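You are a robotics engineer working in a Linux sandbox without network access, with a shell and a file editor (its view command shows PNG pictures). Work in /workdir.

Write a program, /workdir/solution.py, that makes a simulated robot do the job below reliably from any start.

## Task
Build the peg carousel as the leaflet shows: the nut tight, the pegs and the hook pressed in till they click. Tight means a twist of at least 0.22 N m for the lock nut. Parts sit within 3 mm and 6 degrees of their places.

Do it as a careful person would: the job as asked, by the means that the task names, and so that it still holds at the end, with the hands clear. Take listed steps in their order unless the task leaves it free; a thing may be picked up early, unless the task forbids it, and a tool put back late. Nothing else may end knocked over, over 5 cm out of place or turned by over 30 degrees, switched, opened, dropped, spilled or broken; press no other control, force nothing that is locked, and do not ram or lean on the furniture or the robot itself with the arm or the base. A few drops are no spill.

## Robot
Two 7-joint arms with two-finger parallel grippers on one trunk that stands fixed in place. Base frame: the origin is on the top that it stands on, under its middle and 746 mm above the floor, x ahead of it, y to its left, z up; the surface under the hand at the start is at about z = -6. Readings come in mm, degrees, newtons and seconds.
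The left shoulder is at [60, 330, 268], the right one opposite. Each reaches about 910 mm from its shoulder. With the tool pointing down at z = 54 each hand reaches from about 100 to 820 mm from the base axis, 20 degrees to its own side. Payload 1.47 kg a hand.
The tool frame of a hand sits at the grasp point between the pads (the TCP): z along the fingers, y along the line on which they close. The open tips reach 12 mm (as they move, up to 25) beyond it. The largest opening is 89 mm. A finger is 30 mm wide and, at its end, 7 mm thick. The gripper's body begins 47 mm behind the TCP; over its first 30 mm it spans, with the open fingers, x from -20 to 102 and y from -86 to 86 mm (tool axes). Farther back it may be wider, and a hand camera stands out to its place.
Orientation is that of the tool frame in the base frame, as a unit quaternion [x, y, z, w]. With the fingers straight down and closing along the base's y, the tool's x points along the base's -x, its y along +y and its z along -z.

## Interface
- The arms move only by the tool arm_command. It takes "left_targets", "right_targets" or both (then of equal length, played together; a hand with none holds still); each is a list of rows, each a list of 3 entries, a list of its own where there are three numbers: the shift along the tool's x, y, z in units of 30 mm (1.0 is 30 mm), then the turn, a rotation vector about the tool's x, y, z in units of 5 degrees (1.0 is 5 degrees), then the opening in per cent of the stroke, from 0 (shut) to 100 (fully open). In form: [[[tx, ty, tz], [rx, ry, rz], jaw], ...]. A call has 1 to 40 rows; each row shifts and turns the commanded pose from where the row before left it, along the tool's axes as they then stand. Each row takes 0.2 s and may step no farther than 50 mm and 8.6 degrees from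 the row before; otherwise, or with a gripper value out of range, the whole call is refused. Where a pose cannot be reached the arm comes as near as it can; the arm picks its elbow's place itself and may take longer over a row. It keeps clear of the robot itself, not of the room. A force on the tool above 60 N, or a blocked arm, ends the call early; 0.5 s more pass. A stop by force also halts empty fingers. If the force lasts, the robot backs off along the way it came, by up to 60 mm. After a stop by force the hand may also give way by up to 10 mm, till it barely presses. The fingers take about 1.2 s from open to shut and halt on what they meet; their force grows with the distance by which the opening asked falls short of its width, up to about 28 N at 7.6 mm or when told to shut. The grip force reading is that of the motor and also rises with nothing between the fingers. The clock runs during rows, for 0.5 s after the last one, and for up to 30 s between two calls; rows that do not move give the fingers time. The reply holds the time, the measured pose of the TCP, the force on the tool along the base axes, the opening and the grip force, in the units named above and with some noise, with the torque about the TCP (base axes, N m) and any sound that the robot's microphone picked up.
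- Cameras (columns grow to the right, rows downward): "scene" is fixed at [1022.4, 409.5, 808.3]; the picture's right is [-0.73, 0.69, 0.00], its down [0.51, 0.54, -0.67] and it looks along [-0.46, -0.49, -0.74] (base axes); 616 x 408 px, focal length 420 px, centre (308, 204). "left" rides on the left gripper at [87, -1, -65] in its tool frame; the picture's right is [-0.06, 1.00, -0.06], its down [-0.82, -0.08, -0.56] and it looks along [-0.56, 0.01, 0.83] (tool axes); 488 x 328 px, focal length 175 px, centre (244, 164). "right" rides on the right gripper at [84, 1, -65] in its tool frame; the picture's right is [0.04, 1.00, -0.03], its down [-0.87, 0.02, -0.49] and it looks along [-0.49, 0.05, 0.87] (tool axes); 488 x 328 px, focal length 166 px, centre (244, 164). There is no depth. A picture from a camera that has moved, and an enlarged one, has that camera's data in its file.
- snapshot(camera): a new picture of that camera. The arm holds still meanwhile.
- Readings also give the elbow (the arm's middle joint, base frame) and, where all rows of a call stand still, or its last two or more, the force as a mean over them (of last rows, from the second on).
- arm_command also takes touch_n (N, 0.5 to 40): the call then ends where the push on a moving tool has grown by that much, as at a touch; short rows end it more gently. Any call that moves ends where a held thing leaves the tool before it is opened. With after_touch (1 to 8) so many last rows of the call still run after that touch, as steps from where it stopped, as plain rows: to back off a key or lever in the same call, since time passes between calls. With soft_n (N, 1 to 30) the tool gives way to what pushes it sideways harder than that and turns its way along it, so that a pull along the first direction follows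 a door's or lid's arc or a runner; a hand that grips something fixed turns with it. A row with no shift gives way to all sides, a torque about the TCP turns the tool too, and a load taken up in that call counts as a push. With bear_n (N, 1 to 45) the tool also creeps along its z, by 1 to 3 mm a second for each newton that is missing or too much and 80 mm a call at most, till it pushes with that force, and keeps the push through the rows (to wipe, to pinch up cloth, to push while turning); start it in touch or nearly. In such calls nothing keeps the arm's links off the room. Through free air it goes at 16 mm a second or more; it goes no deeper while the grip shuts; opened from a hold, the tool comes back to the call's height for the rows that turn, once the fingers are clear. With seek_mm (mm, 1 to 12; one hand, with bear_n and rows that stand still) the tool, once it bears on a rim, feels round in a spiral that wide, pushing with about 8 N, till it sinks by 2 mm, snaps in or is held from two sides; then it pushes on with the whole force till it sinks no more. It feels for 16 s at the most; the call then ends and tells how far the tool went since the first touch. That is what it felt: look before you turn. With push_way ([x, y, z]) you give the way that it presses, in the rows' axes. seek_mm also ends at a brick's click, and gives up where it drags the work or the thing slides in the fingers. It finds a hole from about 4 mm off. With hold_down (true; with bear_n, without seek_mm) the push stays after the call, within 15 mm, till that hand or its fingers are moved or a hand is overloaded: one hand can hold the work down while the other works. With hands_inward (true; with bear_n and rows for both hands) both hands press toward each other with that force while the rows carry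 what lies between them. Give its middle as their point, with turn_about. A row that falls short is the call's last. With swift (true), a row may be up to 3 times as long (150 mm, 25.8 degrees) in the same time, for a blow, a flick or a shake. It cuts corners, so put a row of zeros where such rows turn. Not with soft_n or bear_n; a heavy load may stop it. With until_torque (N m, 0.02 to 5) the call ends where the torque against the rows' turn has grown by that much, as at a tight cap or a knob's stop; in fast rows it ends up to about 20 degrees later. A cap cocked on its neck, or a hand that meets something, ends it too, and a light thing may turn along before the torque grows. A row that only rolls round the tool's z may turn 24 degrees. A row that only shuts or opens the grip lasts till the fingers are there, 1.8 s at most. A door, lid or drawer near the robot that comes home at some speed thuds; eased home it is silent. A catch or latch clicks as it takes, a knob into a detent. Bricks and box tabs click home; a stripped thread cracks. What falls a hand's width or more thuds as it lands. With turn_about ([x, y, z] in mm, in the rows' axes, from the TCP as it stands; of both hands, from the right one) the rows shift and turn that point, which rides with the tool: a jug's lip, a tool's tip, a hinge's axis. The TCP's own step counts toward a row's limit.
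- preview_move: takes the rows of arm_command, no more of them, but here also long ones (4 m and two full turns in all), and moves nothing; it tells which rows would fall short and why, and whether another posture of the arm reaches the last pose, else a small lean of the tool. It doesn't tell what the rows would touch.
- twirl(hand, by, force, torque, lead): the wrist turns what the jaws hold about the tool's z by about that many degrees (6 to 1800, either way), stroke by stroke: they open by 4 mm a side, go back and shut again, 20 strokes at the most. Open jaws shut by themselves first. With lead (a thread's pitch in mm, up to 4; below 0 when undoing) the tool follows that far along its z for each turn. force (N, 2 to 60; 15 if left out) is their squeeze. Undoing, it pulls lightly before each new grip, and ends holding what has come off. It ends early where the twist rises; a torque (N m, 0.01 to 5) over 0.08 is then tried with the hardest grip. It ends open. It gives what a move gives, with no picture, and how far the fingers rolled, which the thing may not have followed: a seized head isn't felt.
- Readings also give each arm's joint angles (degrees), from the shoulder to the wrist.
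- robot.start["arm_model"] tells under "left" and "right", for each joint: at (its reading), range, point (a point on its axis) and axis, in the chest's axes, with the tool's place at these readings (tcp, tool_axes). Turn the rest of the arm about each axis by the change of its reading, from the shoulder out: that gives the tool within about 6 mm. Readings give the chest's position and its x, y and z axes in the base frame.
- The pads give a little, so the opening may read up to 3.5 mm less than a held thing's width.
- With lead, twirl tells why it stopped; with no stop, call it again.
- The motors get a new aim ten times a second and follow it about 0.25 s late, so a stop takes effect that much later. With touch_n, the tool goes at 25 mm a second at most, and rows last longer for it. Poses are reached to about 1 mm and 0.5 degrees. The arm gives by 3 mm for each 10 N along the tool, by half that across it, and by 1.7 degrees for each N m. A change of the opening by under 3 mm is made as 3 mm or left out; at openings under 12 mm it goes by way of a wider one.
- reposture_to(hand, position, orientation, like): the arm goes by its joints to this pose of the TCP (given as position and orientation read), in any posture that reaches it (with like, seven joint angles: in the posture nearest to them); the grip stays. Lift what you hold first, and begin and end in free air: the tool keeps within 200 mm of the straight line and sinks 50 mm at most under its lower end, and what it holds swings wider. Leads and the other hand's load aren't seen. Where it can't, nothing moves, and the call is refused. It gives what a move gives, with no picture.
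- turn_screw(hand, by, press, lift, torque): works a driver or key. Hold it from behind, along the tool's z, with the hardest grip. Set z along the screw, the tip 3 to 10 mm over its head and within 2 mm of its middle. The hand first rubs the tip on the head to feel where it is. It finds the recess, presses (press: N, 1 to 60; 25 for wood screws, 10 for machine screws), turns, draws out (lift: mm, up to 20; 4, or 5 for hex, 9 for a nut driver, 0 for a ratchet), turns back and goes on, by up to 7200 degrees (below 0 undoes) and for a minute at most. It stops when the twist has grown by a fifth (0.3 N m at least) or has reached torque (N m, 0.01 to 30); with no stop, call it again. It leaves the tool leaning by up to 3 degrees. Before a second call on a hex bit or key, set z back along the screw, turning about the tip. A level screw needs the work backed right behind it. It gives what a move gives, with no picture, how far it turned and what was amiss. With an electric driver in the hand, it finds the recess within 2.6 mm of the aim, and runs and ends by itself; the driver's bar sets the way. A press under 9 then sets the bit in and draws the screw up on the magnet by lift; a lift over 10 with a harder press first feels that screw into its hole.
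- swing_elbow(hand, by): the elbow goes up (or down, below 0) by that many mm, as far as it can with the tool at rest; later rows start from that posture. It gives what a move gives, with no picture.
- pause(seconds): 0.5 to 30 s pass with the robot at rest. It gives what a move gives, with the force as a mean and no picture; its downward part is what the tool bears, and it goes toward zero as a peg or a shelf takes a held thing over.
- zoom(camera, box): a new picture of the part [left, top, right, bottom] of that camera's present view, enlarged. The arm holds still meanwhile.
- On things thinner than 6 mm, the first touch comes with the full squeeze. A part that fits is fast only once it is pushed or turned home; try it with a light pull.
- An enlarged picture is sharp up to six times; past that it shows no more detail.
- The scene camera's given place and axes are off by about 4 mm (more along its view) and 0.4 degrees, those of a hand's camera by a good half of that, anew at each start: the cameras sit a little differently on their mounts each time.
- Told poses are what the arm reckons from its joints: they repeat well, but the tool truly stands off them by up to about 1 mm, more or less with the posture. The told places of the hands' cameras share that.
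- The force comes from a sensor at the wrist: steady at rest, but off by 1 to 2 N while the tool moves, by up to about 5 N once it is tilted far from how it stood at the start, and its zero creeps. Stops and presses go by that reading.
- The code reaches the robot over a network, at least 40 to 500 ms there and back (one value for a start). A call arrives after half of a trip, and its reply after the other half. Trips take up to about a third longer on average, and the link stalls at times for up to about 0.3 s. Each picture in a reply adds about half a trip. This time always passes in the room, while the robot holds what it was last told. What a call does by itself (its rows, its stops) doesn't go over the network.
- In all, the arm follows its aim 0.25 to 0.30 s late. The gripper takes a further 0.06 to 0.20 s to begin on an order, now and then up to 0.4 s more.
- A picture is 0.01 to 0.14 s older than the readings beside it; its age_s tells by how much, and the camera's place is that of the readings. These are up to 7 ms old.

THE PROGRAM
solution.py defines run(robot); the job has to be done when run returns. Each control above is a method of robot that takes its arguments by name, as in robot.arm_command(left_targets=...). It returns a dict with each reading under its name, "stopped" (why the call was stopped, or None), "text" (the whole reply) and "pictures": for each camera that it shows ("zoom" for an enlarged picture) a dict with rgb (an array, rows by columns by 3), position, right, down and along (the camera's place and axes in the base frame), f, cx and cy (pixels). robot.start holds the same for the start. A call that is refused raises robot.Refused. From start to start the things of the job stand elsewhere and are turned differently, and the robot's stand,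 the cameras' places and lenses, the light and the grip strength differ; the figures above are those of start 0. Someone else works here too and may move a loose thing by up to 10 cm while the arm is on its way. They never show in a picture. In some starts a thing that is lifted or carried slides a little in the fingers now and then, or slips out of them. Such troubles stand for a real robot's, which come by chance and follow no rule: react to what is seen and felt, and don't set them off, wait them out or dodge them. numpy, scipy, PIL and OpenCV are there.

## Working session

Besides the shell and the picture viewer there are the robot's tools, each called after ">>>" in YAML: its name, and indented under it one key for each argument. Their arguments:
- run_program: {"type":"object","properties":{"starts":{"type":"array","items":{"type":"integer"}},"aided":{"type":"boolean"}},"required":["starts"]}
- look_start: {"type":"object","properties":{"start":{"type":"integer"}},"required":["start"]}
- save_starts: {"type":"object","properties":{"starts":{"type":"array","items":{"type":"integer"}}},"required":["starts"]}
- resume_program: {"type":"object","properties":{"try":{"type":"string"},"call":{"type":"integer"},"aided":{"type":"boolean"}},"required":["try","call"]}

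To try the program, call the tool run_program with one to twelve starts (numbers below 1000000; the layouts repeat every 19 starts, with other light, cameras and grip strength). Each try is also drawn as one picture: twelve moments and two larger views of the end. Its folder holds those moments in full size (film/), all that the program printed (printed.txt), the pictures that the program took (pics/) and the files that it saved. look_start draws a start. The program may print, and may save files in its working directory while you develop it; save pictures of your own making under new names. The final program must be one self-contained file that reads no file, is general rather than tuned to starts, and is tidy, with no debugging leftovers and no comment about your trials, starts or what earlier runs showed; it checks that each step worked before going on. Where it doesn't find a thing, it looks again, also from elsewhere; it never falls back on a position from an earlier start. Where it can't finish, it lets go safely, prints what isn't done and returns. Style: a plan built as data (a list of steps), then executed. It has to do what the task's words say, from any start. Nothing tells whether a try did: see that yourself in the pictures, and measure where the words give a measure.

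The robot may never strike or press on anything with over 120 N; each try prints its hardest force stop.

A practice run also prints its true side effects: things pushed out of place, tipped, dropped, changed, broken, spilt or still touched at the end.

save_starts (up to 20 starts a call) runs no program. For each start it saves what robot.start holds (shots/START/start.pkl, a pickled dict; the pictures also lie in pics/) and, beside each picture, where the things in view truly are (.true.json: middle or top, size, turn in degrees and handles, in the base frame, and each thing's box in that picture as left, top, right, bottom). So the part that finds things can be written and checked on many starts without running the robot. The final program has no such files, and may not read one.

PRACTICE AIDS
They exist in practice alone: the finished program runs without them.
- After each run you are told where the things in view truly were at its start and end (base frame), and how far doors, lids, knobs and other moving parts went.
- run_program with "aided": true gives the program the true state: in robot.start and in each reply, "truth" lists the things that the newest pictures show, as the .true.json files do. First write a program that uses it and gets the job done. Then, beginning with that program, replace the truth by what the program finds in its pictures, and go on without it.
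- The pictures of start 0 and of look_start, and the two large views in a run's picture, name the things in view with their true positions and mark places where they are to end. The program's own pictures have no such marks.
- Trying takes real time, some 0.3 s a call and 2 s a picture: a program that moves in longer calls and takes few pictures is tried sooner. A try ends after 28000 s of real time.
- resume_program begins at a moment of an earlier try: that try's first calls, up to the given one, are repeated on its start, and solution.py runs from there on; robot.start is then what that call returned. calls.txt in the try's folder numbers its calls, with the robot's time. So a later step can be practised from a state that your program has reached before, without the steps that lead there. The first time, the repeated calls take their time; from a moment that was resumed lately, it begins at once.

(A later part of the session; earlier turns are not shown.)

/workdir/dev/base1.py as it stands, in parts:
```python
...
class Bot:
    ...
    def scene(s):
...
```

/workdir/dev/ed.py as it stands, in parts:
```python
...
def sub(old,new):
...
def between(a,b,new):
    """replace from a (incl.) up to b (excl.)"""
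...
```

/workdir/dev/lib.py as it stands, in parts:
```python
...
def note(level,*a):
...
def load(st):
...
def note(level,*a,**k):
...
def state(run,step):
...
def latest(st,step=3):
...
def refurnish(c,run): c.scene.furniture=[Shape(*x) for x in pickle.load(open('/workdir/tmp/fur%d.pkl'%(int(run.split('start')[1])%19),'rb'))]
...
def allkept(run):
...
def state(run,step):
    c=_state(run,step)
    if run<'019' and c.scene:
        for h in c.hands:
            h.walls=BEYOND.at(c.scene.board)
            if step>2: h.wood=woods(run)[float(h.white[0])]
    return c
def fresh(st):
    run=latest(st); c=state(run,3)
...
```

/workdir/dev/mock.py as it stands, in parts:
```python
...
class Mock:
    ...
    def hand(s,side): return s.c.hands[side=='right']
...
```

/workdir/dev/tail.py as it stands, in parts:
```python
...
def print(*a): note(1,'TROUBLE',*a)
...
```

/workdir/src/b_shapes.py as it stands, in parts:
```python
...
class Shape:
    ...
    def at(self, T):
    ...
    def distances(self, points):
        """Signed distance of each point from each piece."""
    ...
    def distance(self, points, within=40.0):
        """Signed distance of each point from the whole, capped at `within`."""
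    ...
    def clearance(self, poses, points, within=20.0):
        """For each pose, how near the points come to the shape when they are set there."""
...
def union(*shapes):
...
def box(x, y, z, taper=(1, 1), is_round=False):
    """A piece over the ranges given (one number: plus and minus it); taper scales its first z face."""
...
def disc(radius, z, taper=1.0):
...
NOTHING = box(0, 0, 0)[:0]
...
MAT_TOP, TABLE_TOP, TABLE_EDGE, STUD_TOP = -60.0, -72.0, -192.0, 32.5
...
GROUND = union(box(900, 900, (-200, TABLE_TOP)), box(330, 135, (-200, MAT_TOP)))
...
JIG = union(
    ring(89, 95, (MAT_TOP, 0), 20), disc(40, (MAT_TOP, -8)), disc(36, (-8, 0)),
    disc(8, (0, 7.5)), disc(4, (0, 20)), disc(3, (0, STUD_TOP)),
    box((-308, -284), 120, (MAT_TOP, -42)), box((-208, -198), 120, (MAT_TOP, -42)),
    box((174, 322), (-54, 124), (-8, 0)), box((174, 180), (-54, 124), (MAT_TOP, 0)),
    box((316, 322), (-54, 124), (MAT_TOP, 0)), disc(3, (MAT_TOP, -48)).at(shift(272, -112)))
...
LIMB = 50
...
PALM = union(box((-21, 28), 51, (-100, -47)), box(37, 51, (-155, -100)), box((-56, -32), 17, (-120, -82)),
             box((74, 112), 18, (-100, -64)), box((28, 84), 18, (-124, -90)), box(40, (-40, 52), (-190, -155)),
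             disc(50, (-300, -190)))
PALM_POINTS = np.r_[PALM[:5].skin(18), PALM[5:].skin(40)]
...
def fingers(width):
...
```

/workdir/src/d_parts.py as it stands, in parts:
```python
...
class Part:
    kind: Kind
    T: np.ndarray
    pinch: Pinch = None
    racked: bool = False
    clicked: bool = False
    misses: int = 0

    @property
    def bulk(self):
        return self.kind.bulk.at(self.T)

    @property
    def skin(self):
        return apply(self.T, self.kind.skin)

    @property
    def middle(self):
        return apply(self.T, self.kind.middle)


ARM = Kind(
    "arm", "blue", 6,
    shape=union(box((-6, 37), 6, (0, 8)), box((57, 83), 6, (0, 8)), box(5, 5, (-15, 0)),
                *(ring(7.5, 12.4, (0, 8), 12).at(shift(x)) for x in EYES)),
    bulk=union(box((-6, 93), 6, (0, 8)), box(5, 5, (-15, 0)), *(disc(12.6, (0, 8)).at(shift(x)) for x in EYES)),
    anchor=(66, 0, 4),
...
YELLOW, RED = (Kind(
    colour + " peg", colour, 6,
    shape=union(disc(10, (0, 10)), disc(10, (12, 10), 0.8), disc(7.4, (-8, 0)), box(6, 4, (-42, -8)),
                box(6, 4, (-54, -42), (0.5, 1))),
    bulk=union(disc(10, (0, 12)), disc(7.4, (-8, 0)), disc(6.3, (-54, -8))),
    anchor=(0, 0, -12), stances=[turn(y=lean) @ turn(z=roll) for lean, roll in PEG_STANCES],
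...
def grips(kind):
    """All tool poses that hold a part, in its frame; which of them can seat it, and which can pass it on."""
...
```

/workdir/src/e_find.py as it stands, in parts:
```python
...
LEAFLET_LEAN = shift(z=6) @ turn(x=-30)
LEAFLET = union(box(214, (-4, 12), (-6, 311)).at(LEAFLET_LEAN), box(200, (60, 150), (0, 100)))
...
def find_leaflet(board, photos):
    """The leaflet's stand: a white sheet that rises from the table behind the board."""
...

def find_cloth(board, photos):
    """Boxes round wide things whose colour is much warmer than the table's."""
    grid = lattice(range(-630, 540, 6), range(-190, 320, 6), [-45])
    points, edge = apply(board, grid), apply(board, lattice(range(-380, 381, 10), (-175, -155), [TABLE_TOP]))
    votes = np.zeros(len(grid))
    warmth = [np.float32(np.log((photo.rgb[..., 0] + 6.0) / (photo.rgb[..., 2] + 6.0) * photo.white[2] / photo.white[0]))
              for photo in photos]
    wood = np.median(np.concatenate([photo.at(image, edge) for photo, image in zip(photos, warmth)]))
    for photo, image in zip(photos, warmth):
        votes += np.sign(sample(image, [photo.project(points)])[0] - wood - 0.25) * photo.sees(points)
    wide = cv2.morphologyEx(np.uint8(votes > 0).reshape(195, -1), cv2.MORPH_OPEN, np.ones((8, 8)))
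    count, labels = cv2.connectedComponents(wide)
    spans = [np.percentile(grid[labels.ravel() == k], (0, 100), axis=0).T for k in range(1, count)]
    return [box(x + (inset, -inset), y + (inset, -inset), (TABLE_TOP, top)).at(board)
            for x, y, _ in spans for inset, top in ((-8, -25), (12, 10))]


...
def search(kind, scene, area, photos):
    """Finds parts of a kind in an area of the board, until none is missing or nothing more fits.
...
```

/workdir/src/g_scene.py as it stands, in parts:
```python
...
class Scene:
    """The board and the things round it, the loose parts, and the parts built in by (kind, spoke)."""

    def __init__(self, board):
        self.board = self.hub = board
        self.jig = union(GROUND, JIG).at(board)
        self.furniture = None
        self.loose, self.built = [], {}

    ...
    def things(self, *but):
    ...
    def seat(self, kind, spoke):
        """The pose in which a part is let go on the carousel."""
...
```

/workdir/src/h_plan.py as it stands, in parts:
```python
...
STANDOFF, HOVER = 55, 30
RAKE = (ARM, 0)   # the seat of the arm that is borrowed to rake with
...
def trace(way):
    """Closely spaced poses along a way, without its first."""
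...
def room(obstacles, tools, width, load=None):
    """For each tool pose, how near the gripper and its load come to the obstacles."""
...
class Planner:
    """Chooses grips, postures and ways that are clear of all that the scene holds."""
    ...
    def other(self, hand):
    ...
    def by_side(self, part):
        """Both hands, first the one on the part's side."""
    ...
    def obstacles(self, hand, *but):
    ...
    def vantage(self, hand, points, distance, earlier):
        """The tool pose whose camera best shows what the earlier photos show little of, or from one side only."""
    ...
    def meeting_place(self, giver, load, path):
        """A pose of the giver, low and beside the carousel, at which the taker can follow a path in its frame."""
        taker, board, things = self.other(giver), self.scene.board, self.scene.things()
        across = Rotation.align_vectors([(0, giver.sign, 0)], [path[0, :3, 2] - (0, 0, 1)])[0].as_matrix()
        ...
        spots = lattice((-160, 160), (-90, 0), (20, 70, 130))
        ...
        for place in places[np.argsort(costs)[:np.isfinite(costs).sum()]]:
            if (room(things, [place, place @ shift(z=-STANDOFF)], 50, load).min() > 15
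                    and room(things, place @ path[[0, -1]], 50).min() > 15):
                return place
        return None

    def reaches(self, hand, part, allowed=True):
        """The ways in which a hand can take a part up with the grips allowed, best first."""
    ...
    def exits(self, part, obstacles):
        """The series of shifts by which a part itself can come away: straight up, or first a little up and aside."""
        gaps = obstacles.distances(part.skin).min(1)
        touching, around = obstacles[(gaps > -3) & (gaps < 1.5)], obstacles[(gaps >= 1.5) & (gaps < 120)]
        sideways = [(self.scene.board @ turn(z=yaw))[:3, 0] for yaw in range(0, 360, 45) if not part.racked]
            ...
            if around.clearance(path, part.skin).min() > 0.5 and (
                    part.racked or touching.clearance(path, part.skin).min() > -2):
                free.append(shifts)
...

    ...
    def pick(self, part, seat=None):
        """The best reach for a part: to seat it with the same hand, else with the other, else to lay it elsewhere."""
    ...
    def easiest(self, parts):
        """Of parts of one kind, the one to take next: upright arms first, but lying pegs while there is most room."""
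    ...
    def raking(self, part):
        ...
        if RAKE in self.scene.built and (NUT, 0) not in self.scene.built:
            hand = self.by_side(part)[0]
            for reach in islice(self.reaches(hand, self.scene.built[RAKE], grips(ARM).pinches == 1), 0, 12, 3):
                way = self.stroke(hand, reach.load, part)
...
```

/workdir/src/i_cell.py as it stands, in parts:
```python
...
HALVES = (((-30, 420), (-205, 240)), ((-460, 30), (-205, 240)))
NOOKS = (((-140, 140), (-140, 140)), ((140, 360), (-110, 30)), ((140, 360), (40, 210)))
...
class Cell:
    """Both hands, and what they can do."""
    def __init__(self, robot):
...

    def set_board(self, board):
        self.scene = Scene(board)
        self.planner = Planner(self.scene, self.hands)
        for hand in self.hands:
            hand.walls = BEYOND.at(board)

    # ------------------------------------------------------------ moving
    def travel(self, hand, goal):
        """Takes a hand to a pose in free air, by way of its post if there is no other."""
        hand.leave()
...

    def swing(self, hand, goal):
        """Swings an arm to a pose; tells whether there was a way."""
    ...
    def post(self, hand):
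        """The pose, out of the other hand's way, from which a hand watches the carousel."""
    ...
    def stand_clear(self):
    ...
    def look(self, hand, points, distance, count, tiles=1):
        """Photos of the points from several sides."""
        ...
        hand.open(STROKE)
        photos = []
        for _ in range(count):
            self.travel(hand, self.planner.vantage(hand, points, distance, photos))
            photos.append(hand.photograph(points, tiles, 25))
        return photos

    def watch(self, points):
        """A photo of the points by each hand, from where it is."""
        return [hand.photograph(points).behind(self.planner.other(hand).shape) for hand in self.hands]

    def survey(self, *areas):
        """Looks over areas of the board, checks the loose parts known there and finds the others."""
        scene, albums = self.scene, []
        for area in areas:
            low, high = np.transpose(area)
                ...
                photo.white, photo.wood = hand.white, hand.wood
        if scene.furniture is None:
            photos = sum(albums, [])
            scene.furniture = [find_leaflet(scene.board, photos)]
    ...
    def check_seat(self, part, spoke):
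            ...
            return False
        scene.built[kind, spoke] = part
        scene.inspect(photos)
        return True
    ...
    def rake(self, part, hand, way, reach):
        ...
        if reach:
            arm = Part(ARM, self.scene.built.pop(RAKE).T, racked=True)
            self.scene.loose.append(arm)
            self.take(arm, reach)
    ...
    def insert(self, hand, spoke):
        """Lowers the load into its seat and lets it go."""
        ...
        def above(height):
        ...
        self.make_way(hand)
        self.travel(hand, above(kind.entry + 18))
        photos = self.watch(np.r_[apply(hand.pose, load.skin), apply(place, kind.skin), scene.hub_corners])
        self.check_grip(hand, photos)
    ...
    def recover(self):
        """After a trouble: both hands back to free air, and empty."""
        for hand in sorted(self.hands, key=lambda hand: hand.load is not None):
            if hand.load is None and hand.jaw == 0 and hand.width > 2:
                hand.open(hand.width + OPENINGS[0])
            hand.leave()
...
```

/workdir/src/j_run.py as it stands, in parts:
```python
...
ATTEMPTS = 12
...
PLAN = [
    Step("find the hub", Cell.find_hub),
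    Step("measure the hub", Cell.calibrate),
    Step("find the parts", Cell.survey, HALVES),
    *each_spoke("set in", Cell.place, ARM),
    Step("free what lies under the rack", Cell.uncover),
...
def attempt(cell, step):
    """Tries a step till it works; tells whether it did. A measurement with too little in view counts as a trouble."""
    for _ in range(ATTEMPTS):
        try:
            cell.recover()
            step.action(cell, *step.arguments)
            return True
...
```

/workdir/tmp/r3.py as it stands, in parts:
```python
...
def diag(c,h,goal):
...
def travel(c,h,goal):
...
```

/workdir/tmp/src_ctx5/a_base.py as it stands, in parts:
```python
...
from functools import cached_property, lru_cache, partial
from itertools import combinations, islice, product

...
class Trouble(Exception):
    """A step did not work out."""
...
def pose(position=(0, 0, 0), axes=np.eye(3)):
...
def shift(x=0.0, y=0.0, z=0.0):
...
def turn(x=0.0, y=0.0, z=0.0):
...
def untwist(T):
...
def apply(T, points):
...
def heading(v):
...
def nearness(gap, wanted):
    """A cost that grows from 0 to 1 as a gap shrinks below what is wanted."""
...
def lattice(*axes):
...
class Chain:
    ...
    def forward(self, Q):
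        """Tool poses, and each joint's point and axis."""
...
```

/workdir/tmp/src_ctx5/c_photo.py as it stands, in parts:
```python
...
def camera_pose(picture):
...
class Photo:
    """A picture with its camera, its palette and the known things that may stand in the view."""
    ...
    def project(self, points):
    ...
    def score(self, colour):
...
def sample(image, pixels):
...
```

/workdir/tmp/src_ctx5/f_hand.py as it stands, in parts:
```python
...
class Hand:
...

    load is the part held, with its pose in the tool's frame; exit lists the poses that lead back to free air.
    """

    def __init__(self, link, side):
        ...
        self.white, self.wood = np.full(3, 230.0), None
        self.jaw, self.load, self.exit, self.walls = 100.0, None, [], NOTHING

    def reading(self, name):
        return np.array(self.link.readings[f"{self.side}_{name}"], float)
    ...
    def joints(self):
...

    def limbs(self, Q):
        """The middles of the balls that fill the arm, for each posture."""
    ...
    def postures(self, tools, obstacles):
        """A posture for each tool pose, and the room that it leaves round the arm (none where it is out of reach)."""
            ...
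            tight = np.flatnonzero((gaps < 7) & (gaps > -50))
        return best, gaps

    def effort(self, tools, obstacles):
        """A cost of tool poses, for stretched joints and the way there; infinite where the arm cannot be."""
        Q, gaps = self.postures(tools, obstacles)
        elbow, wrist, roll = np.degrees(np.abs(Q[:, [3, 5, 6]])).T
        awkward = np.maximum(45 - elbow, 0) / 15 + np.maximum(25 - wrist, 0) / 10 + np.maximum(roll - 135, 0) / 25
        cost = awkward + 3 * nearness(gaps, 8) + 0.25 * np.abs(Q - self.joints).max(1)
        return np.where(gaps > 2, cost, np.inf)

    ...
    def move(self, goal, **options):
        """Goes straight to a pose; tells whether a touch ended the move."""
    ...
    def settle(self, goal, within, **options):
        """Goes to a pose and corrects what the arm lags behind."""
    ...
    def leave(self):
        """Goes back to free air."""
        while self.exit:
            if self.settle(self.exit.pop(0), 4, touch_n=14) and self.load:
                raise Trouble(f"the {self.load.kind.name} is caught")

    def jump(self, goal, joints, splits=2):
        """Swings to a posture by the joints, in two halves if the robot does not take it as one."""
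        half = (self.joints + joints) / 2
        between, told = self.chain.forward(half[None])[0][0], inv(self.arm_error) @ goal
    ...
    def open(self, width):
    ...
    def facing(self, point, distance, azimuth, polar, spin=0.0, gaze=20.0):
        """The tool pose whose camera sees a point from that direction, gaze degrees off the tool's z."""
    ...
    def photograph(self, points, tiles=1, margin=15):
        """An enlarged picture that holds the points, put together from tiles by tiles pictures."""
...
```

```bash
cd /workdir; export OMP_NUM_THREADS=1 OPENBLAS_NUM_THREADS=1; grep -B2 -A1 leant runs/019_start11/log.txt | cut -c1-230; python dev/f.py 019_start17 172 186 -1 | grep -v "refit\| try " | cut -c1-150; echo; python dev/f.py 019_start11 448 463 -1 | grep -v "refit\| try " | cut -c1-150;  echo; python dev/f.py 019_start11 538 546 -1 | grep -v "refit\| try " | cut -c1-150; echo; python dev/f.py 019_start1 708 719 -1 | grep -v "refit\| try " | cut -c1-150
```

```text
   0    0   ==== STEP 0 find the hub t 0.00
   0    1   hub spotted 0.93 [510.0 -160.0 66.0]
   4    2       repost r 0  [568.4 -460.3 330.1] F [-0.10 0.20 0.00] Tz 0.00 w 88.70 J [-29, 29, 1, 63, 29, 110, 54]  {'the right upper arm leant on something, up to 4 N': ''}
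  10    3       repost l 0  [573.5 134.8 327.7] F [-0.10 -0.70 -0.70] Tz -0.01 w 88.70 J [4, 13, 0, 90, 38, 82, 76]  
172 survey ((-30, 420), (-205, 240)) #46
172 found [5, 1, 6, 6, 1]
173 repost l 0 [572.1 271.2 328.6] F [0.00 0.50 0.10] Tz 0.02 w 88.80 J [-7, 15, -2, 86, 35, 93, 65]
174 r 1 [583.4 -324.8 325.7] F [0.60 0.00 -0.70] Tz 0.06 w 88.30 J [-14, 19, -1, 80, 34, 97, 62]
175 repost r 0 [425.3 -130.1 304.4] F [0.70 -0.60 -0.30] Tz -0.02 w 88.80 J [41, -9, 0, 117, -25, 79, 108]
180 repost r 0 [648.3 -332.8 243.3] F [0.50 -0.10 -0.30] Tz 0.01 w 88.30 J [-1, 32, -1, 68, 5, 88, 26]
185 repost r 0 [582.5 -324.4 326.5] F [0.30 0.10 -0.30] Tz 0.03 w 88.30 J [-15, 19, 0, 80, 33, 97, 62]
185 TROUBLE set in arm 3: the right arm has no free way

448 r 1 t14 [491.3 -227.1 191.7] F [-0.20 0.70 -0.40] Tz -0.01 w 27.90 J [13, -3, 0, 126, 0, 55, 115]
450 ==== STEP 13 set in yellow peg 2 t 862.90
451 repost r 0 [502.0 -462.0 337.0] F [-0.10 0.90 -0.40] Tz -0.01 w 27.90 J [-9, 11, -26, 90, 35, 102, 53]
452 l 1 [571.4 138.0 333.4] F [-0.50 -0.40 0.00] Tz 0.02 w 88.70 J [4, 13, 1, 89, 37, 83, 76]
453 repost l 0 [416.9 239.2 116.3] F [-0.90 -0.60 -0.10] Tz 0.05 w 88.70 J [1, -8, 1, 148, 38, 45, -116]
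455 repost l 0 [417.6 208.4 138.2] F [-0.70 -0.90 0.00] Tz 0.04 w 88.70 J [-6, -5, 3, 146, 55, 57, 49]
456 take yellow peg [270.7 147.2 -58.2] right cost 5.32 w 8 16 tilt 40.05 2 3 truth [0.16 -0.55 -0.53]
457 repost l 0 [571.5 137.5 334.1] F [-0.60 -0.80 0.30] Tz 0.01 w 88.70 J [4, 13, 1, 89, 37, 83, 76]
457 TROUBLE set in yellow peg 2: the right arm has no free way
458 repost l 0 [416.8 239.1 117.0] F [-0.50 -0.60 0.00] Tz 0.01 w 88.70 J [0, -8, 1, 148, 38, 46, -116]
460 repost l 0 [417.8 208.5 137.9] F [-0.70 -0.90 -0.40] Tz 0.04 w 88.70 J [-6, -6, 3, 146, 55, 57, 48]
461 take yellow peg [270.6 147.3 -58.3] right cost 5.24 w 8 16 tilt 40.01 2 3 truth [0.32 -0.48 -0.41]
462 repost l 0 [571.5 137.7 333.1] F [-0.50 -0.90 -0.30] Tz 0.00 w 88.70 J [4, 13, 0, 89, 37, 83, 76]
462 TROUBLE set in yellow peg 2: the right arm has no free way
462 take yellow peg [200.2 103.8 -21.0] right cost 1.99 w 20 36 tilt 0.00 2 1 truth [-0.40 -0.20 -0.76]
463 repost r 0 [450.8 61.3 170.8] F [-0.90 0.70 0.00] Tz 0.00 w 27.90 J [43, 18, 2, 102, -1, 59, 13]

538 ==== STEP 17 set in yellow peg 6 t 1053.10
539 l 1 [456.6 -110.0 191.3] F [-0.50 0.40 -0.10] Tz 0.02 w 88.70 J [47, 25, 0, 89, 0, 64, 96]
540 repost l 0 [416.1 239.0 116.5] F [-0.50 -0.30 -0.20] Tz 0.03 w 88.70 J [4, -8, -1, 148, 37, 45, -115]
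542 repost l 0 [417.3 207.9 138.3] F [-0.90 -0.80 -0.20] Tz 0.08 w 88.70 J [-3, -5, 0, 146, 55, 58, 49]
543 take yellow peg [270.8 147.4 -58.3] right cost 5.23 w 8 16 tilt 40.10 2 3 truth [0.28 -0.75 -0.42]
544 repost l 0 [571.2 137.0 333.5] F [-0.50 -0.80 0.00] Tz 0.03 w 88.70 J [1, 13, 4, 90, 37, 83, 77]
544 TROUBLE set in yellow peg 6: the right arm has no free way
545 repost l 0 [416.7 238.9 115.7] F [-0.60 -0.50 -0.10] Tz 0.03 w 88.70 J [-1, -8, 4, 148, 38, 45, -116]

709 r 2 t5 [456.2 -126.9 32.6] F [0.90 -0.50 0.70] Tz -0.01 w 23.90 J [24, 17, 0, 129, 15, 37, -127]
710 r 1 t5 [456.3 -126.9 33.0] F [0.90 -0.40 0.80] Tz -0.01 w 23.90 J [24, 17, 0, 129, 15, 37, -127]
711 r 1 [455.8 -126.1 34.0] F [0.90 -0.50 1.20] Tz -0.02 w 8.00 J [24, 17, 0, 129, 14, 37, -127]
712 r 2 t14 [456.4 -126.8 102.8] F [1.00 -0.40 0.60] Tz -0.02 w 8.00 J [24, 8, 0, 127, 11, 48, -124]
712 handover [-160.0 0.00 70.0] [0.05 0.99 0.16] [0.89 0.28 -0.35] 0.88
713 r 2 [455.9 -126.9 151.9] F [0.90 -0.60 0.40] Tz -0.02 w 8.00 J [24, 3, 0, 125, 10, 56, -122]
714 repost r 0 [536.6 -156.1 152.2] F [0.70 -0.60 0.60] Tz 0.08 w 8.00 J [-15, 39, 5, 116, 84, 98, -40]
715 r 1 [537.0 -155.4 132.7] F [0.50 -0.60 0.90] Tz 0.06 w 8.00 J [-15, 42, 5, 114, 84, 98, -42]
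716 l 1 [621.9 304.5 323.9] F [0.20 -0.50 -0.50] Tz -0.03 w 36.00 J [-13, 27, 2, 69, 33, 98, 66]
716 TROUBLE set in red peg 3: the left arm has no free way
717 r 2 [537.1 -155.7 212.6] F [0.60 -0.50 0.50] Tz 0.06 w 8.00 J [-16, 30, 6, 119, 86, 98, -34]
718 split [-16.6 30.6 6.90 119.4 86.2 98.9 -34.8] [27.3 -2.22 -0.01 121.3 3.38 65.0 134.4] [537.3 -156.0 212.5] [413.3 -107.2 161.5] [442.2 -119.5 212
719 repost r 0 [413.0 -107.0 162.2] F [0.90 -0.60 0.50] Tz 0.02 w 8.00 J [4, 14, 4, 120, 44, 81, 50]
```

```bash
cd /workdir; export OMP_NUM_THREADS=1 OPENBLAS_NUM_THREADS=1; cat > tmp/l1.py <<'E'
import sys; sys.path.insert(0,'/workdir/dev')
from lib import *
for st in range(38):
    run=latest(st%19)
    c=state(run,3)
    if run<'019': refurnish(c,run)
    B=c.scene.board; s=pickle.load(open('shots/%d/start.pkl'%st,'rb')); p=s['pictures']['scene']
    ph=Photo(p['rgb'],p['f'],(p['cx'],p['cy']),camera_pose(p))
    pts=apply(B@shift(0,185,TABLE_TOP)@LEAFLET_LEAN,lattice(range(-120,121,8),[0],range(40,200,8)))
    ph.white=np.float32(np.percentile(ph.at(ph.rgb,pts),70,axis=0))
    L=find_leaflet(B,[ph]); T=L.poses[0]@inv(LEAFLET.poses[0]); T0=c.scene.furniture[0].poses[0]@inv(LEAFLET.poses[0])
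    print(st,B[:3,3].round(),round(heading(B[:,0])),ph.white,untwist(inv(B)@T0)[[0,1,5]].round(),untwist(inv(T0)@T)[[0,1,5]].round(1))
E
python tmp/l1.py
```

```text
0 [542. -39.  66.] 86 [241. 213. 202.] [ 39. 180.   6.] [-9.1 10.2 -0. ]
1 [563.   2.  62.] 81 [182. 168. 170.] [-63. 195. -11.] [-4.1  3.2 -0.1]
2 [509. 154.  71.] 77 [202.  195.  182.3] [ 68. 180.  -5.] [-2.4  0.2 -0.6]
3 [499. -47.  65.] 98 [194. 178. 168.] [ 26. 198.   6.] [-34.5   4.4  -0.3]
4 [492. -54.  63.] 97 [185. 170. 171.] [-50. 187.   5.] [ 3.7 -5.7 -0.3]
5 [519. -56.  64.] 94 [137. 134. 130.] [ 77. 182.  -0.] [ 2.3  7.7 -0.6]
6 [ 507. -117.   65.] 75 [194. 196. 178.] [ 39. 162.   1.] [  2.8 -10.6  -0.3]
7 [541. 101.  65.] 99 [190. 181. 174.] [ 91. 177.  -2.] [6.5 4.5 0.5]
8 [526. -28.  72.] 85 [255.  254.3 252. ] [ 95. 190.   6.] [-8.   9.7  0.2]
9 [498.  10.  64.] 91 [129.  117.3 111. ] [ 44. 182.  -0.] [ 0.4 13.7 -0.2]
10 [510.  25.  70.] 79 [177. 166. 160.] [ 27. 186.   4.] [3.9 7.4 0.8]
11 [ 508. -157.   72.] 77 [215. 193. 174.] [ 19. 172.   1.] [-13.8   7.4  -1.5]Traceback (most recent call last):
  File "/workdir/tmp/l1.py", line 5, in <module>
    c=state(run,3)
  File "/workdir/dev/lib.py", line 94, in state
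    c=_state(run,step)
  File "/workdir/dev/lib.py", line 63, in state
    rec=[x for x in records('/workdir/runs/%s/states.bin'%run) if x[0]==step][-1]
                    ~~~~~~~^^^^^^^^^^^^^^^^^^^^^^^^^^^^^^^^^^^
  File "/workdir/dev/lib.py", line 58, in records
    with open(f,'rb') as h:
         ~~~~^^^^^^^^
FileNotFoundError: [Errno 2] No such file or directory: '/workdir/runs/None/states.bin'
```

```bash
cd /workdir; export OMP_NUM_THREADS=1 OPENBLAS_NUM_THREADS=1; sed -i 's/for st in range(38):/for st in [s for s in range(12,38) if s%19!=12]:/; s/print(st,B\[:3,3\].round(),round(heading(B\[:,0\])),ph.white,/print(st,B[:3,3].round(),round(heading(B[:,0])),/' tmp/l1.py; python tmp/l1.py
cat > tmp/r4.py <<'E'
import sys; sys.path.insert(0,'/workdir/dev')
from lib import *
import re
c=state('019_start0',3); J={'l':[],'r':[]}
for f in glob.glob('runs/01[5-9]*/log.txt'):
    for l in open(f):
        m=re.search(r'repost (\w) .*J \[([-\d, ]+)\]',l)
        if m: J[m.group(1)].append([int(x) for x in m.group(2).split(',')])
h=c.hands[1]; pil=disc(60,(-300,60)).at(pose(h.shoulder))
def meas(Q):
    T=h.chain.forward(Q)[0]; return np.c_[pil.clearance(T,PALM_POINTS,200),pil.distance(h.limbs(Q)[:,-6:],300).min(1)-LIMB, norm(h.limbs(Q)[:,-6:,None]-h.limbs(Q)[:,None,:5],axis=3).min((1,2))-2*LIMB]
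Q=np.radians(np.unique(J['r'],axis=0)); m=meas(Q)
for k in range(3): print(np.sort(m[:,k])[:40:3])
print(meas(np.radians([[-87.5,-27.8,25.2,165.2,46.7,100.4,131.0]])))
E
python tmp/r4.py
```

```text
13 [467.  79.  66.] 101 [-33. 205.  -5.] [ 2.5 -9.2 -3. ]
14 [503. 145.  62.] 104 [-70. 188.  -2.] [ 4.7 -0.5  1.1]
15 [496.  67.  68.] 105 [  1. 183.  -8.] [5.3 5.1 0.1]
16 [468. -87.  67.] 84 [ 63. 187.  -7.] [5.9 7.  0.5]
17 [516. -23.  66.] 88 [-62. 186.  -3.] [ 6.1  2.9 -0.2]
18 [538. -45.  72.] 91 [ 33. 192.  -2.] [-4.1 10.6 -0.4]
19 [542. -39.  66.] 86 [ 39. 180.   6.] [ -2.9 -19.4  -0. ]
20 [563.   2.  62.] 81 [-63. 195. -11.] [ 1.4 -2.5 -0.4]
21 [509. 154.  71.] 77 [ 68. 180.  -5.] [-8.9 14.3 -0.6]
22 [499. -47.  65.] 98 [ 26. 198.   6.] [-3.   2.3  0.2]
23 [492. -54.  63.] 97 [-50. 187.   5.] [-3.1  1.1  0.2]
24 [519. -56.  64.] 94 [ 77. 182.  -0.] [-0.8 -2.2  0.1]
25 [ 507. -117.   65.] 75 [ 39. 162.   1.] [-2.9 14.9  0. ]
26 [541. 101.  65.] 99 [ 91. 177.  -2.] [ 2.1 -1.4  0.2]
27 [526. -28.  72.] 85 [ 95. 190.   6.] [ 4.6 -2.7 -0.7]
28 [498.  10.  64.] 91 [ 44. 182.  -0.] [ 2.  -9.1  0.3]
29 [510.  25.  70.] 79 [ 27. 186.   4.] [11.6  2.8  0.1]
30 [ 508. -157.   72.] 77 [ 19. 172.   1.] [ 5.9 -7.1 -1.5]
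32 [467.  79.  66.] 101 [-33. 205.  -5.] [11.1 -8.2 -2.8]
33 [503. 145.  62.] 104 [-70. 188.  -2.] [-8.6 -5.5  0. ]
34 [496.  67.  68.] 105 [  1. 183.  -8.] [-1.3  3.9 -0.1]
35 [468. -87.  67.] 84 [ 63. 187.  -7.] [28.3  1.3  0.2]
36 [516. -23.  66.] 88 [-62. 186.  -3.] [ 9.4  3.6 -0.2]
37 [538. -45.  72.] 91 [ 33. 192.  -2.] [ 8.3  6.7 -0.5]
[ 12.54  52.94  56.96  63.48  63.98  64.    72.47  88.74  90.25 105.89 107.45 107.89 119.11 123.4 ]
[12.7  20.61 27.24 38.24 40.41 42.41 44.67 53.71 54.3  61.21 65.79 68.32 72.49 73.73]
[27.5  52.61 52.61 52.62 57.76 60.31 60.32 62.85 65.39 65.39 67.9  70.41 70.41 70.41]
[[10.68 45.   64.06]]
```

```bash
cd /workdir; export OMP_NUM_THREADS=1 OPENBLAS_NUM_THREADS=1; cat > tmp/r5.py <<'E'
import sys; sys.path.insert(0,'/workdir/dev'); sys.path.insert(0,'/workdir/tmp')
from r3 import *
c=state('019_start11',13); Mock(c)
part=c.planner.easiest([p for p in c.scene.loose if p.kind is YELLOW]); r=c.planner.pick(part,c.scene.seat(YELLOW,4)); h=r.hand
c.stand_clear(); diag(c,h,r.way[0])
for name,o in (('things',c.scene.things()),('other',c.planner.other(h).shape)):
  for z in (0,50,100,150,220,300):
    T=shift(z=z)@r.way[0]; Q,g=h.postures(T,o); print(name,z,g,room(o,T,h.width),np.degrees(Q[0]).round())
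E
python tmp/r5.py
```

```text
  NO WAY right [-298.94  -62.55  264.16] [-10.  11. -27.  90.  35. 103.  53.] -> [297.45 189.85  18.91] [-0.3  -0.57 -0.77] [ 73.  46.  -4.  78. -35.  75. 107.] [12.] [17.91]
     arm [ 12.  12.  12.  12.  12.  12. -10.  12.  12.] [ 0  1  1  0  0  0 16  0 15] hand [20. 20. 20. 20. 20. 20. -8.  7. 18.]
things 0 [12.] [17.91] [ 73.  46.  -4.  78. -35.  75. 107.]
things 50 [12.] [20.] [ 73.  42.  -4.  76. -35.  80. 104.]
things 100 [12.] [20.] [ 73.  39.  -3.  73. -35.  85. 101.]
things 150 [12.] [20.] [ 73.  38.  -3.  68. -35.  91.  97.]
things 220 [12.] [20.] [ 74.  38.  -3.  56. -35. 100.  91.]
things 300 [-inf] [20.] [0. 0. 0. 0. 0. 0. 0.]
other 0 [12.] [20.] [ 73.  46.  -4.  78. -35.  75. 107.]
other 50 [12.] [20.] [ 73.  42.  -4.  76. -35.  80. 104.]
other 100 [12.] [20.] [ 73.  39.  -3.  73. -35.  85. 101.]
other 150 [12.] [20.] [ 73.  38.  -3.  68. -35.  91.  97.]
other 220 [-9.32] [-18.16] [ 74.  38.  -3.  56. -35. 100.  91.]
other 300 [-inf] [-32.18] [0. 0. 0. 0. 0. 0. 0.]
```

```bash
cd /workdir; cat > tmp/e1.py <<'E'
import sys; sys.path.insert(0,'/workdir/dev')
from ed import *
sub('from itertools import combinations, islice, product','from itertools import islice, product')
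# hand
sub('''    load is the part held, with its pose in the tool's frame; exit lists the poses that lead back to free air.
''','''    load is the part held, with its pose in the tool's frame; exit lists the poses that lead back to free air.
    aim is the pose that it last set out for; shunned lists the aims that ended in a trouble.
''')
sub('''        self.jaw, self.load, self.exit, self.walls = 100.0, None, [], NOTHING
''','''        self.jaw, self.load, self.exit, self.walls = 100.0, None, [], NOTHING
        self.aim, self.shunned = self.pose, []
''')
between('''    @property
    def shape(self):
        limbs''','''    @property
    def plumb''','''    @property
    def shape(self):
        return self.shape_at(self.pose, self.joints)

''')
sub('''    def limbs(self, Q):''','''    def shape_at(self, tool, joints):
        limbs = (disc(45, 40).at(pose(point)) for point in self.limbs(joints[None])[0])
        return union(union(PALM, fingers(self.width)).at(tool), *limbs)

    def limbs(self, Q):''')
sub('''        return best, gaps

''','''        from_base = norm(tools[:, :2] @ (0, 0, -100, 1) - self.shoulder[:2], axis=1)
        return best, np.minimum(gaps, (from_base - 160) / 5)

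''')
between('''        elbow, wrist, roll = np.degrees''','''        return np.where(gaps > 2''','''        base, elbow, wrist, roll = np.degrees(np.abs(Q[:, [0, 3, 5, 6]])).T
        awkward = np.maximum([(base - 75) / 15, (45 - elbow) / 15, (elbow - 150) / 15, (25 - wrist) / 10, (roll - 135) / 25], 0)
        cost = awkward.sum(0) + 3 * nearness(gaps, 8) + 0.25 * np.abs(Q - self.joints).max(1)
        for aim in self.shunned:
            cost += 3 * (norm((np.reshape(tools, (-1, 4, 4)) - aim) * (200, 200, 200, 1), axis=(1, 2)) < 110)
''')
between('''        while self.exit:
            if self.settle''','''    def jump''','''        while self.exit:
            goal = self.exit.pop(0)
            sideways = norm((goal - self.pose)[:2, 3]) > 10
            if self.settle(goal, 4, touch_n=7 if sideways else 14) and self.load:
                raise Trouble(f"the {self.load.kind.name} is caught")

''')
# scene
between('''    def __init__(self, board):
        self.board = self.hub''','''    @property
    def parts''','''    def __init__(self, board, furniture):
        self.board = self.hub = board
        self.jig, self.furniture = union(GROUND, JIG).at(board), furniture
        self.loose, self.built = [], {}

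    @property
    def solids(self):
        return union(self.jig, *self.furniture)

''')
between('''    def set_board(self, board):''','''        self.planner = Planner(self.scene''','''    def set_board(self, board):
        """Begins the scene. Until the table has been surveyed, the room over it and round the leaflet is kept clear."""
        leaflet = glimpse_leaflet(board, self.link.robot.start["pictures"]["scene"])
        self.scene = Scene(board, [box(900, 900, (TABLE_TOP, 0)).at(board)]
                           + [leaflet.at(pose(x * board[:3, 0])) for x in (-15, 15)])
''')
sub('''def find_cloth(''','''def glimpse_leaflet(board, picture):
    """The leaflet's stand, roughly, from the fixed camera's picture."""
    photo = Photo(picture["rgb"], picture["f"], (picture["cx"], picture["cy"]), camera_pose(picture))
    sheet = apply(board @ shift(0, 185, TABLE_TOP) @ LEAFLET_LEAN, lattice(range(-120, 121, 8), [0], range(40, 200, 8)))
    photo.white = np.float32(np.percentile(photo.at(photo.rgb, sheet), 70, axis=0))
    return find_leaflet(board, [photo])


def find_cloth(''')
sub('''        scene, albums = self.scene, []
''','''        scene, albums, is_first = self.scene, [], len(areas) > 1
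''')
sub("        if scene.furniture is None:\n","        if is_first:\n")
between('''        """Takes a hand to a pose in free air, by way''','''    def swing(''','''        """Takes a hand to a pose in free air; if need be, by way of the air over the hub or of its post."""
        hand.leave()
        hand.aim, overhead = goal, pose(self.scene.board[:3, 3] + (0, 0, 170), goal[:3, :3])
        if not self.swing(hand, goal) and not any(self.swing(hand, via) and self.swing(hand, goal)
                                                  for via in (overhead, self.post(hand))):
            raise Trouble(f"the {hand.side} arm has no free way")

''')
between('''        photos = []
        for _ in range(count):''','''    def watch(''','''        photos = []
        for _ in range(3 * count):
            try:
                self.travel(hand, self.planner.vantage(hand, points, distance, photos))
            except Trouble:
                note(1, 'TROUBLE vantage')
                hand.shunned += [hand.aim] * 3
                continue
            photos.append(hand.photograph(points, tiles, 25))
            if len(photos) == count:
                return photos
        raise Trouble(f"the {hand.side} hand has too few places to look from")

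''')
sub('''        for hand in sorted(self.hands, key=lambda hand: hand.load is not None):
''','''        for hand in sorted(self.hands, key=lambda hand: hand.load is not None):
            hand.shunned.append(hand.aim)
''')
between('''    for _ in range(ATTEMPTS):''','''            step.action''','''    for hand in cell.hands:
        hand.shunned.clear()
    for count in range(ATTEMPTS):
        try:
            if count or step is PLAN[-1]:
                cell.recover()
''')
# planner
sub('''            if (room(things, [place, place @ shift(z=-STANDOFF)], 50, load).min() > 15
                    and room(things, place @ path[[0, -1]], 50).min() > 15):''','''            if (room(things, [place, place @ shift(z=-STANDOFF)], 50, load).min() > 15
                    and room(things, place @ path[[0, -1]], 50).min() > 15
                    and taker.postures(place @ path[-1], giver.shape_at(place, giver.postures(place, things)[0][0]))[1] > 7):''')
sub('''            hand = self.by_side(part)[0]
            for reach in islice(self.reaches(hand, self.scene.built[RAKE], grips(ARM).pinches == 1), 0, 12, 3):''','''            hand = self.by_side(part)[0]
            for reach in islice(self.reaches(hand, self.scene.built[RAKE], grips(ARM).pinches == 1), 0, 12, 3):''')
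sub('''        scene.built[kind, spoke] = part
''','''        scene.built[kind, spoke], part.racked = part, True
''')
sub('''            arm = Part(ARM, self.scene.built.pop(RAKE).T, racked=True)
''','''            arm = self.scene.built.pop(RAKE)
''')
E
python tmp/e1.py; export OMP_NUM_THREADS=1 OPENBLAS_NUM_THREADS=1; python - <<'E'
s=open('/workdir/dev/lib.py').read()
s=s.replace("    if run<'019' and c.scene:\n","    for h in c.hands:\n        if not hasattr(h,'aim'): h.aim,h.shunned=h.pose,[]\n    if c.scene and c.scene.furniture is None: c.scene.furniture=[]\n    if run<'019' and c.scene:\n")
open('/workdir/dev/lib.py','w').write(s)
E
cat > tmp/r6.py <<'E'
import sys; sys.path.insert(0,'/workdir/dev')
from lib import *
for run in ('019_start6','019_start17'):
    c=state(run,9); part=c.scene.built[RAKE]; o=c.scene.things(part); gaps=o.distances(part.skin).min(1)
    print(np.flatnonzero(gaps<6),gaps[gaps<6]); 
    path=trace([pose(),shift(z=70)])
    for k in np.flatnonzero(gaps<6): print(k,o[k:k+1].clearance(path,part.skin)[:4])
    part.racked=True; print(c.planner.exits(part,o))
E
python tmp/r6.py
```

```text
[ 2  3 22 23] [-0.02  3.82 -7.02 -2.98]
2 [ 5.81 11.65 17.48 20.  ]
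3 [ 6.96 12.26 17.89 20.  ]
22 [-1.19  4.65 10.48 16.31]
23 [-3.81 -3.35  2.48  8.31]
[[(0, 0, 70)]]
[ 2 22 23] [-0.02 -7.02 -2.98]
2 [ 5.81 11.65 17.48 20.  ]
22 [-1.19  4.65 10.48 16.31]
23 [-3.81 -3.35  2.48  8.31]
[[(0, 0, 70)]]
```

```bash
cd /workdir; export OMP_NUM_THREADS=1 OPENBLAS_NUM_THREADS=1; cat > tmp/b1.py <<'E'
import sys; sys.path.insert(0,'/workdir/dev')
from lib import *
def slid(hub,photos):
    spokes=np.array([turn(z=a)[:3,0] for a in range(0,360,10)]); steps=lattice(range(-60,61,3),range(-60,61,3),[0])
    tot=0
    for radii,sign in(((22,32),1),((44,50),-1)):
        pts=hub[:3,3]+steps[:,None]+np.concatenate([r*spokes for r in radii])
        tot=tot+sign*np.mean([sample(p.score('white'),p.project(pts)).mean(1) for p in photos],0)
    return steps[tot.argmax()],tot.max(),tot[len(tot)//2]
for run in sys.argv[1:]:
    c=state(run,3); hub=c.scene.hub; last=None; out=[]
    for n,name,x in allkept(run):
        if name!='refit': continue
        kind,T0,T,photos=x
        if len(photos)!=2 or kind is not ARM or norm(apply(inv(hub),T0[:3,3]))>30: continue
        key=photos[0].T.tobytes()+photos[1].T.tobytes()
        if key==last: continue
        last=key; s,a,b=slid(hub,photos); out.append('%d(%d,%d)%.2f/%.2f'%(n,s[0],s[1],a,b))
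    print(run,' '.join(out))
E
python tmp/b1.py 019_start17 019_start0 019_start11
```

```text
019_start17 5(0,3)0.66/0.63 9(3,0)0.48/0.46 10(3,6)0.55/0.52 15(3,0)0.58/0.56 47(3,0)0.60/0.59 79(3,0)0.59/0.58 111(3,0)0.60/0.58 143(3,0)0.59/0.58 175(3,0)0.58/0.57 215(0,9)0.63/0.58 217(0,9)0.62/0.52 224(3,12)0.33/0.24 227(3,12)0.36/0.27 235(3,9)0.32/0.27 239(3,9)0.36/0.27 249(3,0)0.16/0.13 254(9,-3)0.22/0.18 271(-3,18)0.14/0.03 276(12,9)0.24/0.09 300(0,36)0.22/-0.04 308(0,27)0.27/-0.01 316(6,36)0.26/-0.00 324(6,33)0.30/0.02 332(6,33)0.30/0.03 337(9,24)0.30/0.06 346(6,33)0.37/0.02
019_start0 6(3,0)0.70/0.70 10(3,0)0.47/0.46 11(3,0)0.55/0.53 17(3,0)0.60/0.59 19(6,9)0.55/0.54 28(3,9)0.35/0.30 31(-3,9)0.37/0.35 39(6,9)0.42/0.38 43(3,9)0.39/0.33 57(3,0)0.17/0.15 62(3,0)0.18/0.15 72(3,-9)0.24/0.22 79(-3,-3)0.41/0.36 85(0,12)0.37/0.35 96(0,0)0.56/0.56 103(0,0)0.50/0.50 115(0,0)0.53/0.53 122(0,0)0.55/0.55 130(0,0)0.51/0.51 137(0,0)0.51/0.51 145(0,0)0.39/0.39 152(0,-3)0.41/0.41 160(0,-3)0.51/0.47 167(0,-3)0.50/0.46 175(3,18)0.14/0.09 182(3,-6)0.23/0.22 188(0,-3)0.56/0.55 194(0,0)0.51/0.51 200(0,-9)0.55/0.53 206(-9,-18)0.22/0.20 212(0,-3)0.48/0.46 218(0,-15)0.31/0.23 226(-3,0)0.49/0.46 233(-3,0)0.51/0.48 241(-9,-18)0.34/0.31 248(-9,-21)0.40/0.33 256(0,9)0.35/0.30 263(0,15)0.35/0.32 271(-9,18)0.20/0.14 278(0,12)0.28/0.26 286(0,0)0.42/0.42 293(0,0)0.47/0.47 301(-3,-12)0.15/0.13 308(3,-9)0.21/0.18 314(-3,-9)0.12/0.08 320(3,-6)0.49/0.47 326(-9,-6)0.43/0.36 332(-3,0)0.33/0.32 338(-3,0)0.42/0.38 344(0,-3)0.47/0.44 354(0,0)0.44/0.44 361(0,0)0.47/0.47 367(0,0)0.49/0.49
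019_start11 3(0,3)0.66/0.66 18(0,3)0.61/0.60 23(0,3)0.67/0.65 24(3,0)0.62/0.60 30(3,0)0.59/0.58 32(0,9)0.57/0.51 39(-3,12)0.32/0.26 42(-3,12)0.35/0.29 50(6,12)0.29/0.21 54(6,9)0.32/0.25 63(6,12)0.08/0.05 68(12,3)0.16/0.11 102(48,54)0.21/0.16 109(0,24)0.45/0.35 115(0,12)0.38/0.36 126(-9,-18)0.34/0.28 133(3,3)0.49/0.47 143(0,0)0.40/0.40 150(0,0)0.48/0.48 158(0,3)0.53/0.51 165(0,3)0.52/0.51 173(0,-3)0.44/0.44 180(0,0)0.47/0.47 188(0,0)0.56/0.56 195(0,0)0.54/0.54 212(3,-3)0.22/0.17 219(3,0)0.30/0.27 225(-6,-21)0.31/0.29 231(-3,0)0.48/0.46 237(3,0)0.55/0.52 243(-3,0)0.26/0.24 249(0,-12)0.52/0.49 255(-3,-6)0.24/0.21 267(0,6)0.44/0.38 274(0,9)0.47/0.37 282(-9,-15)0.35/0.28 289(-3,3)0.44/0.41 297(3,12)0.54/0.48 304(0,9)0.52/0.50 312(-9,-15)0.42/0.30 319(-9,-15)0.50/0.44 327(0,0)0.47/0.47 334(0,0)0.49/0.49 342(0,0)0.21/0.21 349(-3,-3)0.24/0.23 355(-3,3)0.20/0.18 361(0,-6)0.50/0.47 367(-21,-9)0.20/0.12 373(0,0)0.41/0.41 379(-6,0)0.58/0.53 385(0,-3)0.51/0.51 395(0,-9)0.44/0.42 402(3,0)0.49/0.47 408(0,0)0.52/0.52
```

```bash
cd /workdir; export OMP_NUM_THREADS=1 OPENBLAS_NUM_THREADS=1; cat > tmp/e2.py <<'E'
import sys; sys.path.insert(0,'/workdir/dev')
from ed import *
sub('''        self.travel(hand, above(kind.entry + 18))
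''','''        self.travel(hand, above(kind.entry + 36))
        hand.move(above(kind.entry + 18), touch_n=5)
''')
sub('''        touching, around = obstacles[(gaps > -3) & (gaps < 1.5)], obstacles''','''        touching, around = obstacles[(gaps > -2) & (gaps < 1.5)], obstacles''')
sub("part.racked or touching.clearance(path, part.skin).min() > -2):","part.racked or touching.clearance(path, part.skin).min() > -2.5):")
E
python tmp/e2.py; cat > tmp/r7.py <<'E'
"""random boards: posts, calibration views and surveys"""
import sys; sys.path.insert(0,'/workdir/dev'); sys.path.insert(0,'/workdir/tmp')
from mock import *
import lib
rng=np.random.default_rng(int(sys.argv[1])); N=int(sys.argv[2])
def looks(c,areas):
    for area in areas:
        low, high = np.transpose(area)
        hand, size = c.hands[int(sum(area[0]) < 0)], norm(high - low)
        floor = apply(c.scene.board, lattice(*np.linspace(low + 25, high - 25, 15).T, [MAT_TOP + 8]))
        c.look(hand, floor[c.scene.jig.distance(floor) > 2], 130 + 0.4 * size, 4)
for i in range(N):
    st=int(sys.argv[1])+2*i; real=st<19
    class R: start=pickle.load(open('shots/%d/start.pkl'%(st%38),'rb'))
    c=Cell(R); c.link.readings=dict(R.start); m=Mock(c); m.start=R.start
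    if real:
        B=state(latest(st,1),1).scene.board; lib.glimpse_leaflet=glimpse_leaflet; L=None
    else:
        B=shift(rng.uniform(465,565),rng.uniform(-160,160),66)@turn(z=rng.uniform(75,105)); L=(rng.uniform(-75,95),rng.uniform(165,205),rng.uniform(-10,8))
        lib.glimpse_leaflet=lambda b,p: LEAFLET.at(b@shift(L[0],L[1],TABLE_TOP)@turn(z=L[2]))
    out=[]; lib.note=lambda l,*a,**k: out.append(a[0]) if 'TROUBLE' in str(a[0]) else None
    c.set_board(B); t0=time.time(); stage='post'
    try:
        c.stand_clear(); near=B[:3,3]; out+=[np.degrees(h.joints[[0,2]]).round() for h in c.hands]; stage='cal'
        for hand in c.hands:
            outward=heading(near-hand.shoulder); n=0
            for view in [hand.facing(near,d,outward+hand.sign*a,p) for d,a,p in ((230, 120, 55), (180, 110, 20), (230, 0, -15), (180, -110, 20))]+[c.post(hand)]:
                if np.isfinite(hand.effort(view,c.scene.things())[0]): c.travel(hand,view); n+=1
            out.append(n)
        stage='halves'; looks(c,HALVES); c.scene.furniture=[c.scene.furniture[1].at(pose(15*B[:3,0]))]; stage='nooks'; looks(c,NOOKS+HALVES)
    except Trouble as e: out.append('FAIL %s %s'%(stage,e))
    print(st,B[:2,3].round(),round(heading(B[:,0])),L and np.round(L),*out,'%.0fs'%(time.time()-t0),flush=True)
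E
(python tmp/r7.py 0 22 > tmp/o0.txt 2>&1 &) ; timeout 560 python tmp/r7.py 1 22 > tmp/o1.txt 2>&1; sleep 15; cat tmp/o0.txt tmp/o1.txt
```

```text
0 [542. -40.] 90 None [-10.   2.] [-18.   2.] 5 5 5s
2 [514. 148.] 80 None [-28.   2.] [3. 1.] 5 5 6s
4 [488. -50.] 100 None [-8.  1.] [-19.   1.] 5 5 6s
6 [ 504. -114.] 80 None [-1.  1.] [-25.   2.] 5 5 5s
8 [528. -30.] 90 None [-10.   2.] [-16.   2.] 5 5 5s
10 [510.  24.] 80 None [-16.   1.] [-11.   1.] 5 5 6s
12 [498. -36.] 80 None [-10.   1.] [-17.   1.] 5 5 5s
14 [500. 148.] 100 None [-29.   2.] [3. 1.] 5 5 6s
16 [468. -86.] 80 None [-4.  1.] [-23.   1.] 5 5 6s
18 [544. -50.] 90 None [-8.  2.] [-18.   2.] 5 5 6s
20 [529. -74.] 76 [-72. 198.   6.] [-6.  2.] [ -3. -25.] 5 5 6s
22 [526.  73.] 91 [ 84. 198. -10.] [-20.   2.] [-6.  2.] 5 5 6s
24 [ 551. -149.] 97 [-45. 200.  -0.] [ 33. -26.] [-28.   3.] 5 5 13s
26 [495. -25.] 76 [-54. 192.   2.] [-11.   1.] [-40.  29.] 5 5 6s
28 [527. -37.] 105 [ 92. 192.   2.] [ 12. -26.] [-18.   2.] 5 5 6s
30 [534. -36.] 79 [ 48. 186.  -4.] [-10.   2.] [-17.   2.] 5 5 6s
32 [514. 125.] 103 [-14. 188.  -4.] [ -8. -26.] [-1.  2.] 5 5 6s
34 [524. -52.] 87 [ 76. 174.   1.] [-8.  2.] [-18.   2.] 5 5 6s
36 [473. 106.] 99 [-34. 200.  -9.] [ -3. -27.] [-2.  1.] 5 5 TROUBLE vantage TROUBLE vantage 18s
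38 [ 499. -112.] 89 [ 60. 174.  -9.] [-1.  1.] [ -6. -26.] 5 5 6s
40 [505. -96.] 78 [ 24. 177.   2.] [-3.  1.] [-23.   2.] 5 5 7s
42 [485. 141.] 86 [-57. 190.   7.] [ -7. -27.] [3. 1.] 5 5 7s
1 [554.   0.] 80 None [-14.   2.] [-13.   2.] 5 5 5s
3 [500. -44.] 100 None [-9.  1.] [-18.   1.] 5 5 6s
5 [516. -52.] 90 None [-8.  1.] [-19.   2.] 5 5 7s
7 [540. 102.] 100 None [-24.   2.] [-3.  2.] 5 5 5s
9 [494.  12.] 90 None [-15.   1.] [-12.   1.] 5 5 5s
11 [ 510. -160.] 80 None [4. 1.] [-10. -27.] 5 5 6s
13 [464.  80.] 100 None [-56.  27.] [-4.  0.] 5 5 6s
15 [494.  62.] 110 None [  1. -27.] [-7.  1.] 5 5 6s
17 [510. -18.] 90 None [-11.   1.] [-16.   2.] 5 5 6s
19 [516. 144.] 79 [ 86. 177.  -2.] [-28.   2.] [2. 2.] 5 5 6s
21 [548. -29.] 91 [-70. 195.  -0.] [-10.   2.] [-17.   2.] 5 5 6s
23 [498.  92.] 84 [  2. 170.  -3.] [-24.   1.] [-4.  1.] 5 5 6s
25 [485. -76.] 98 [-27. 184.   8.] [ 20. -27.] [-22.   1.] 5 5 6s
27 [561.  72.] 91 [-28. 171.   7.] [-20.   3.] [-7.  2.] 5 5 6s
29 [ 517. -123.] 94 [ 57. 190.   7.] [ 23. -26.] [-26.   2.] 5 5 7s
31 [469.   9.] 89 [-64. 191.   5.] [-15.   1.] [-13.   1.] 5 5 6s
33 [524. -77.] 100 [ 12. 185.   4.] [ 17. -26.] [-21.   2.] 5 5 7s
35 [480. 102.] 95 [ 59. 173.   4.] [ -3. -26.] [-1.  1.] 5 5 6s
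37 [ 484. -134.] 101 [ 71. 200.  -2.] [-43.  36.] [ -9. -26.] 5 5 TROUBLE vantage TROUBLE vantage TROUBLE vantage TROUBLE vantage TROUBLE vantage TROUBLE vantage TROUBLE vantage 58s
39 [ 492. -158.] 94 [ 47. 198.  -5.] [-39.  37.] [ -9. -27.] 5 5 15s
41 [487.  45.] 99 [ 89. 171.  -1.] [  4. -27.] [-9.  1.] 5 5 6s
43 [554. -25.] 93 [-71. 192.   7.] [-11.   2.] [-16.   2.] 5 5 5s
```

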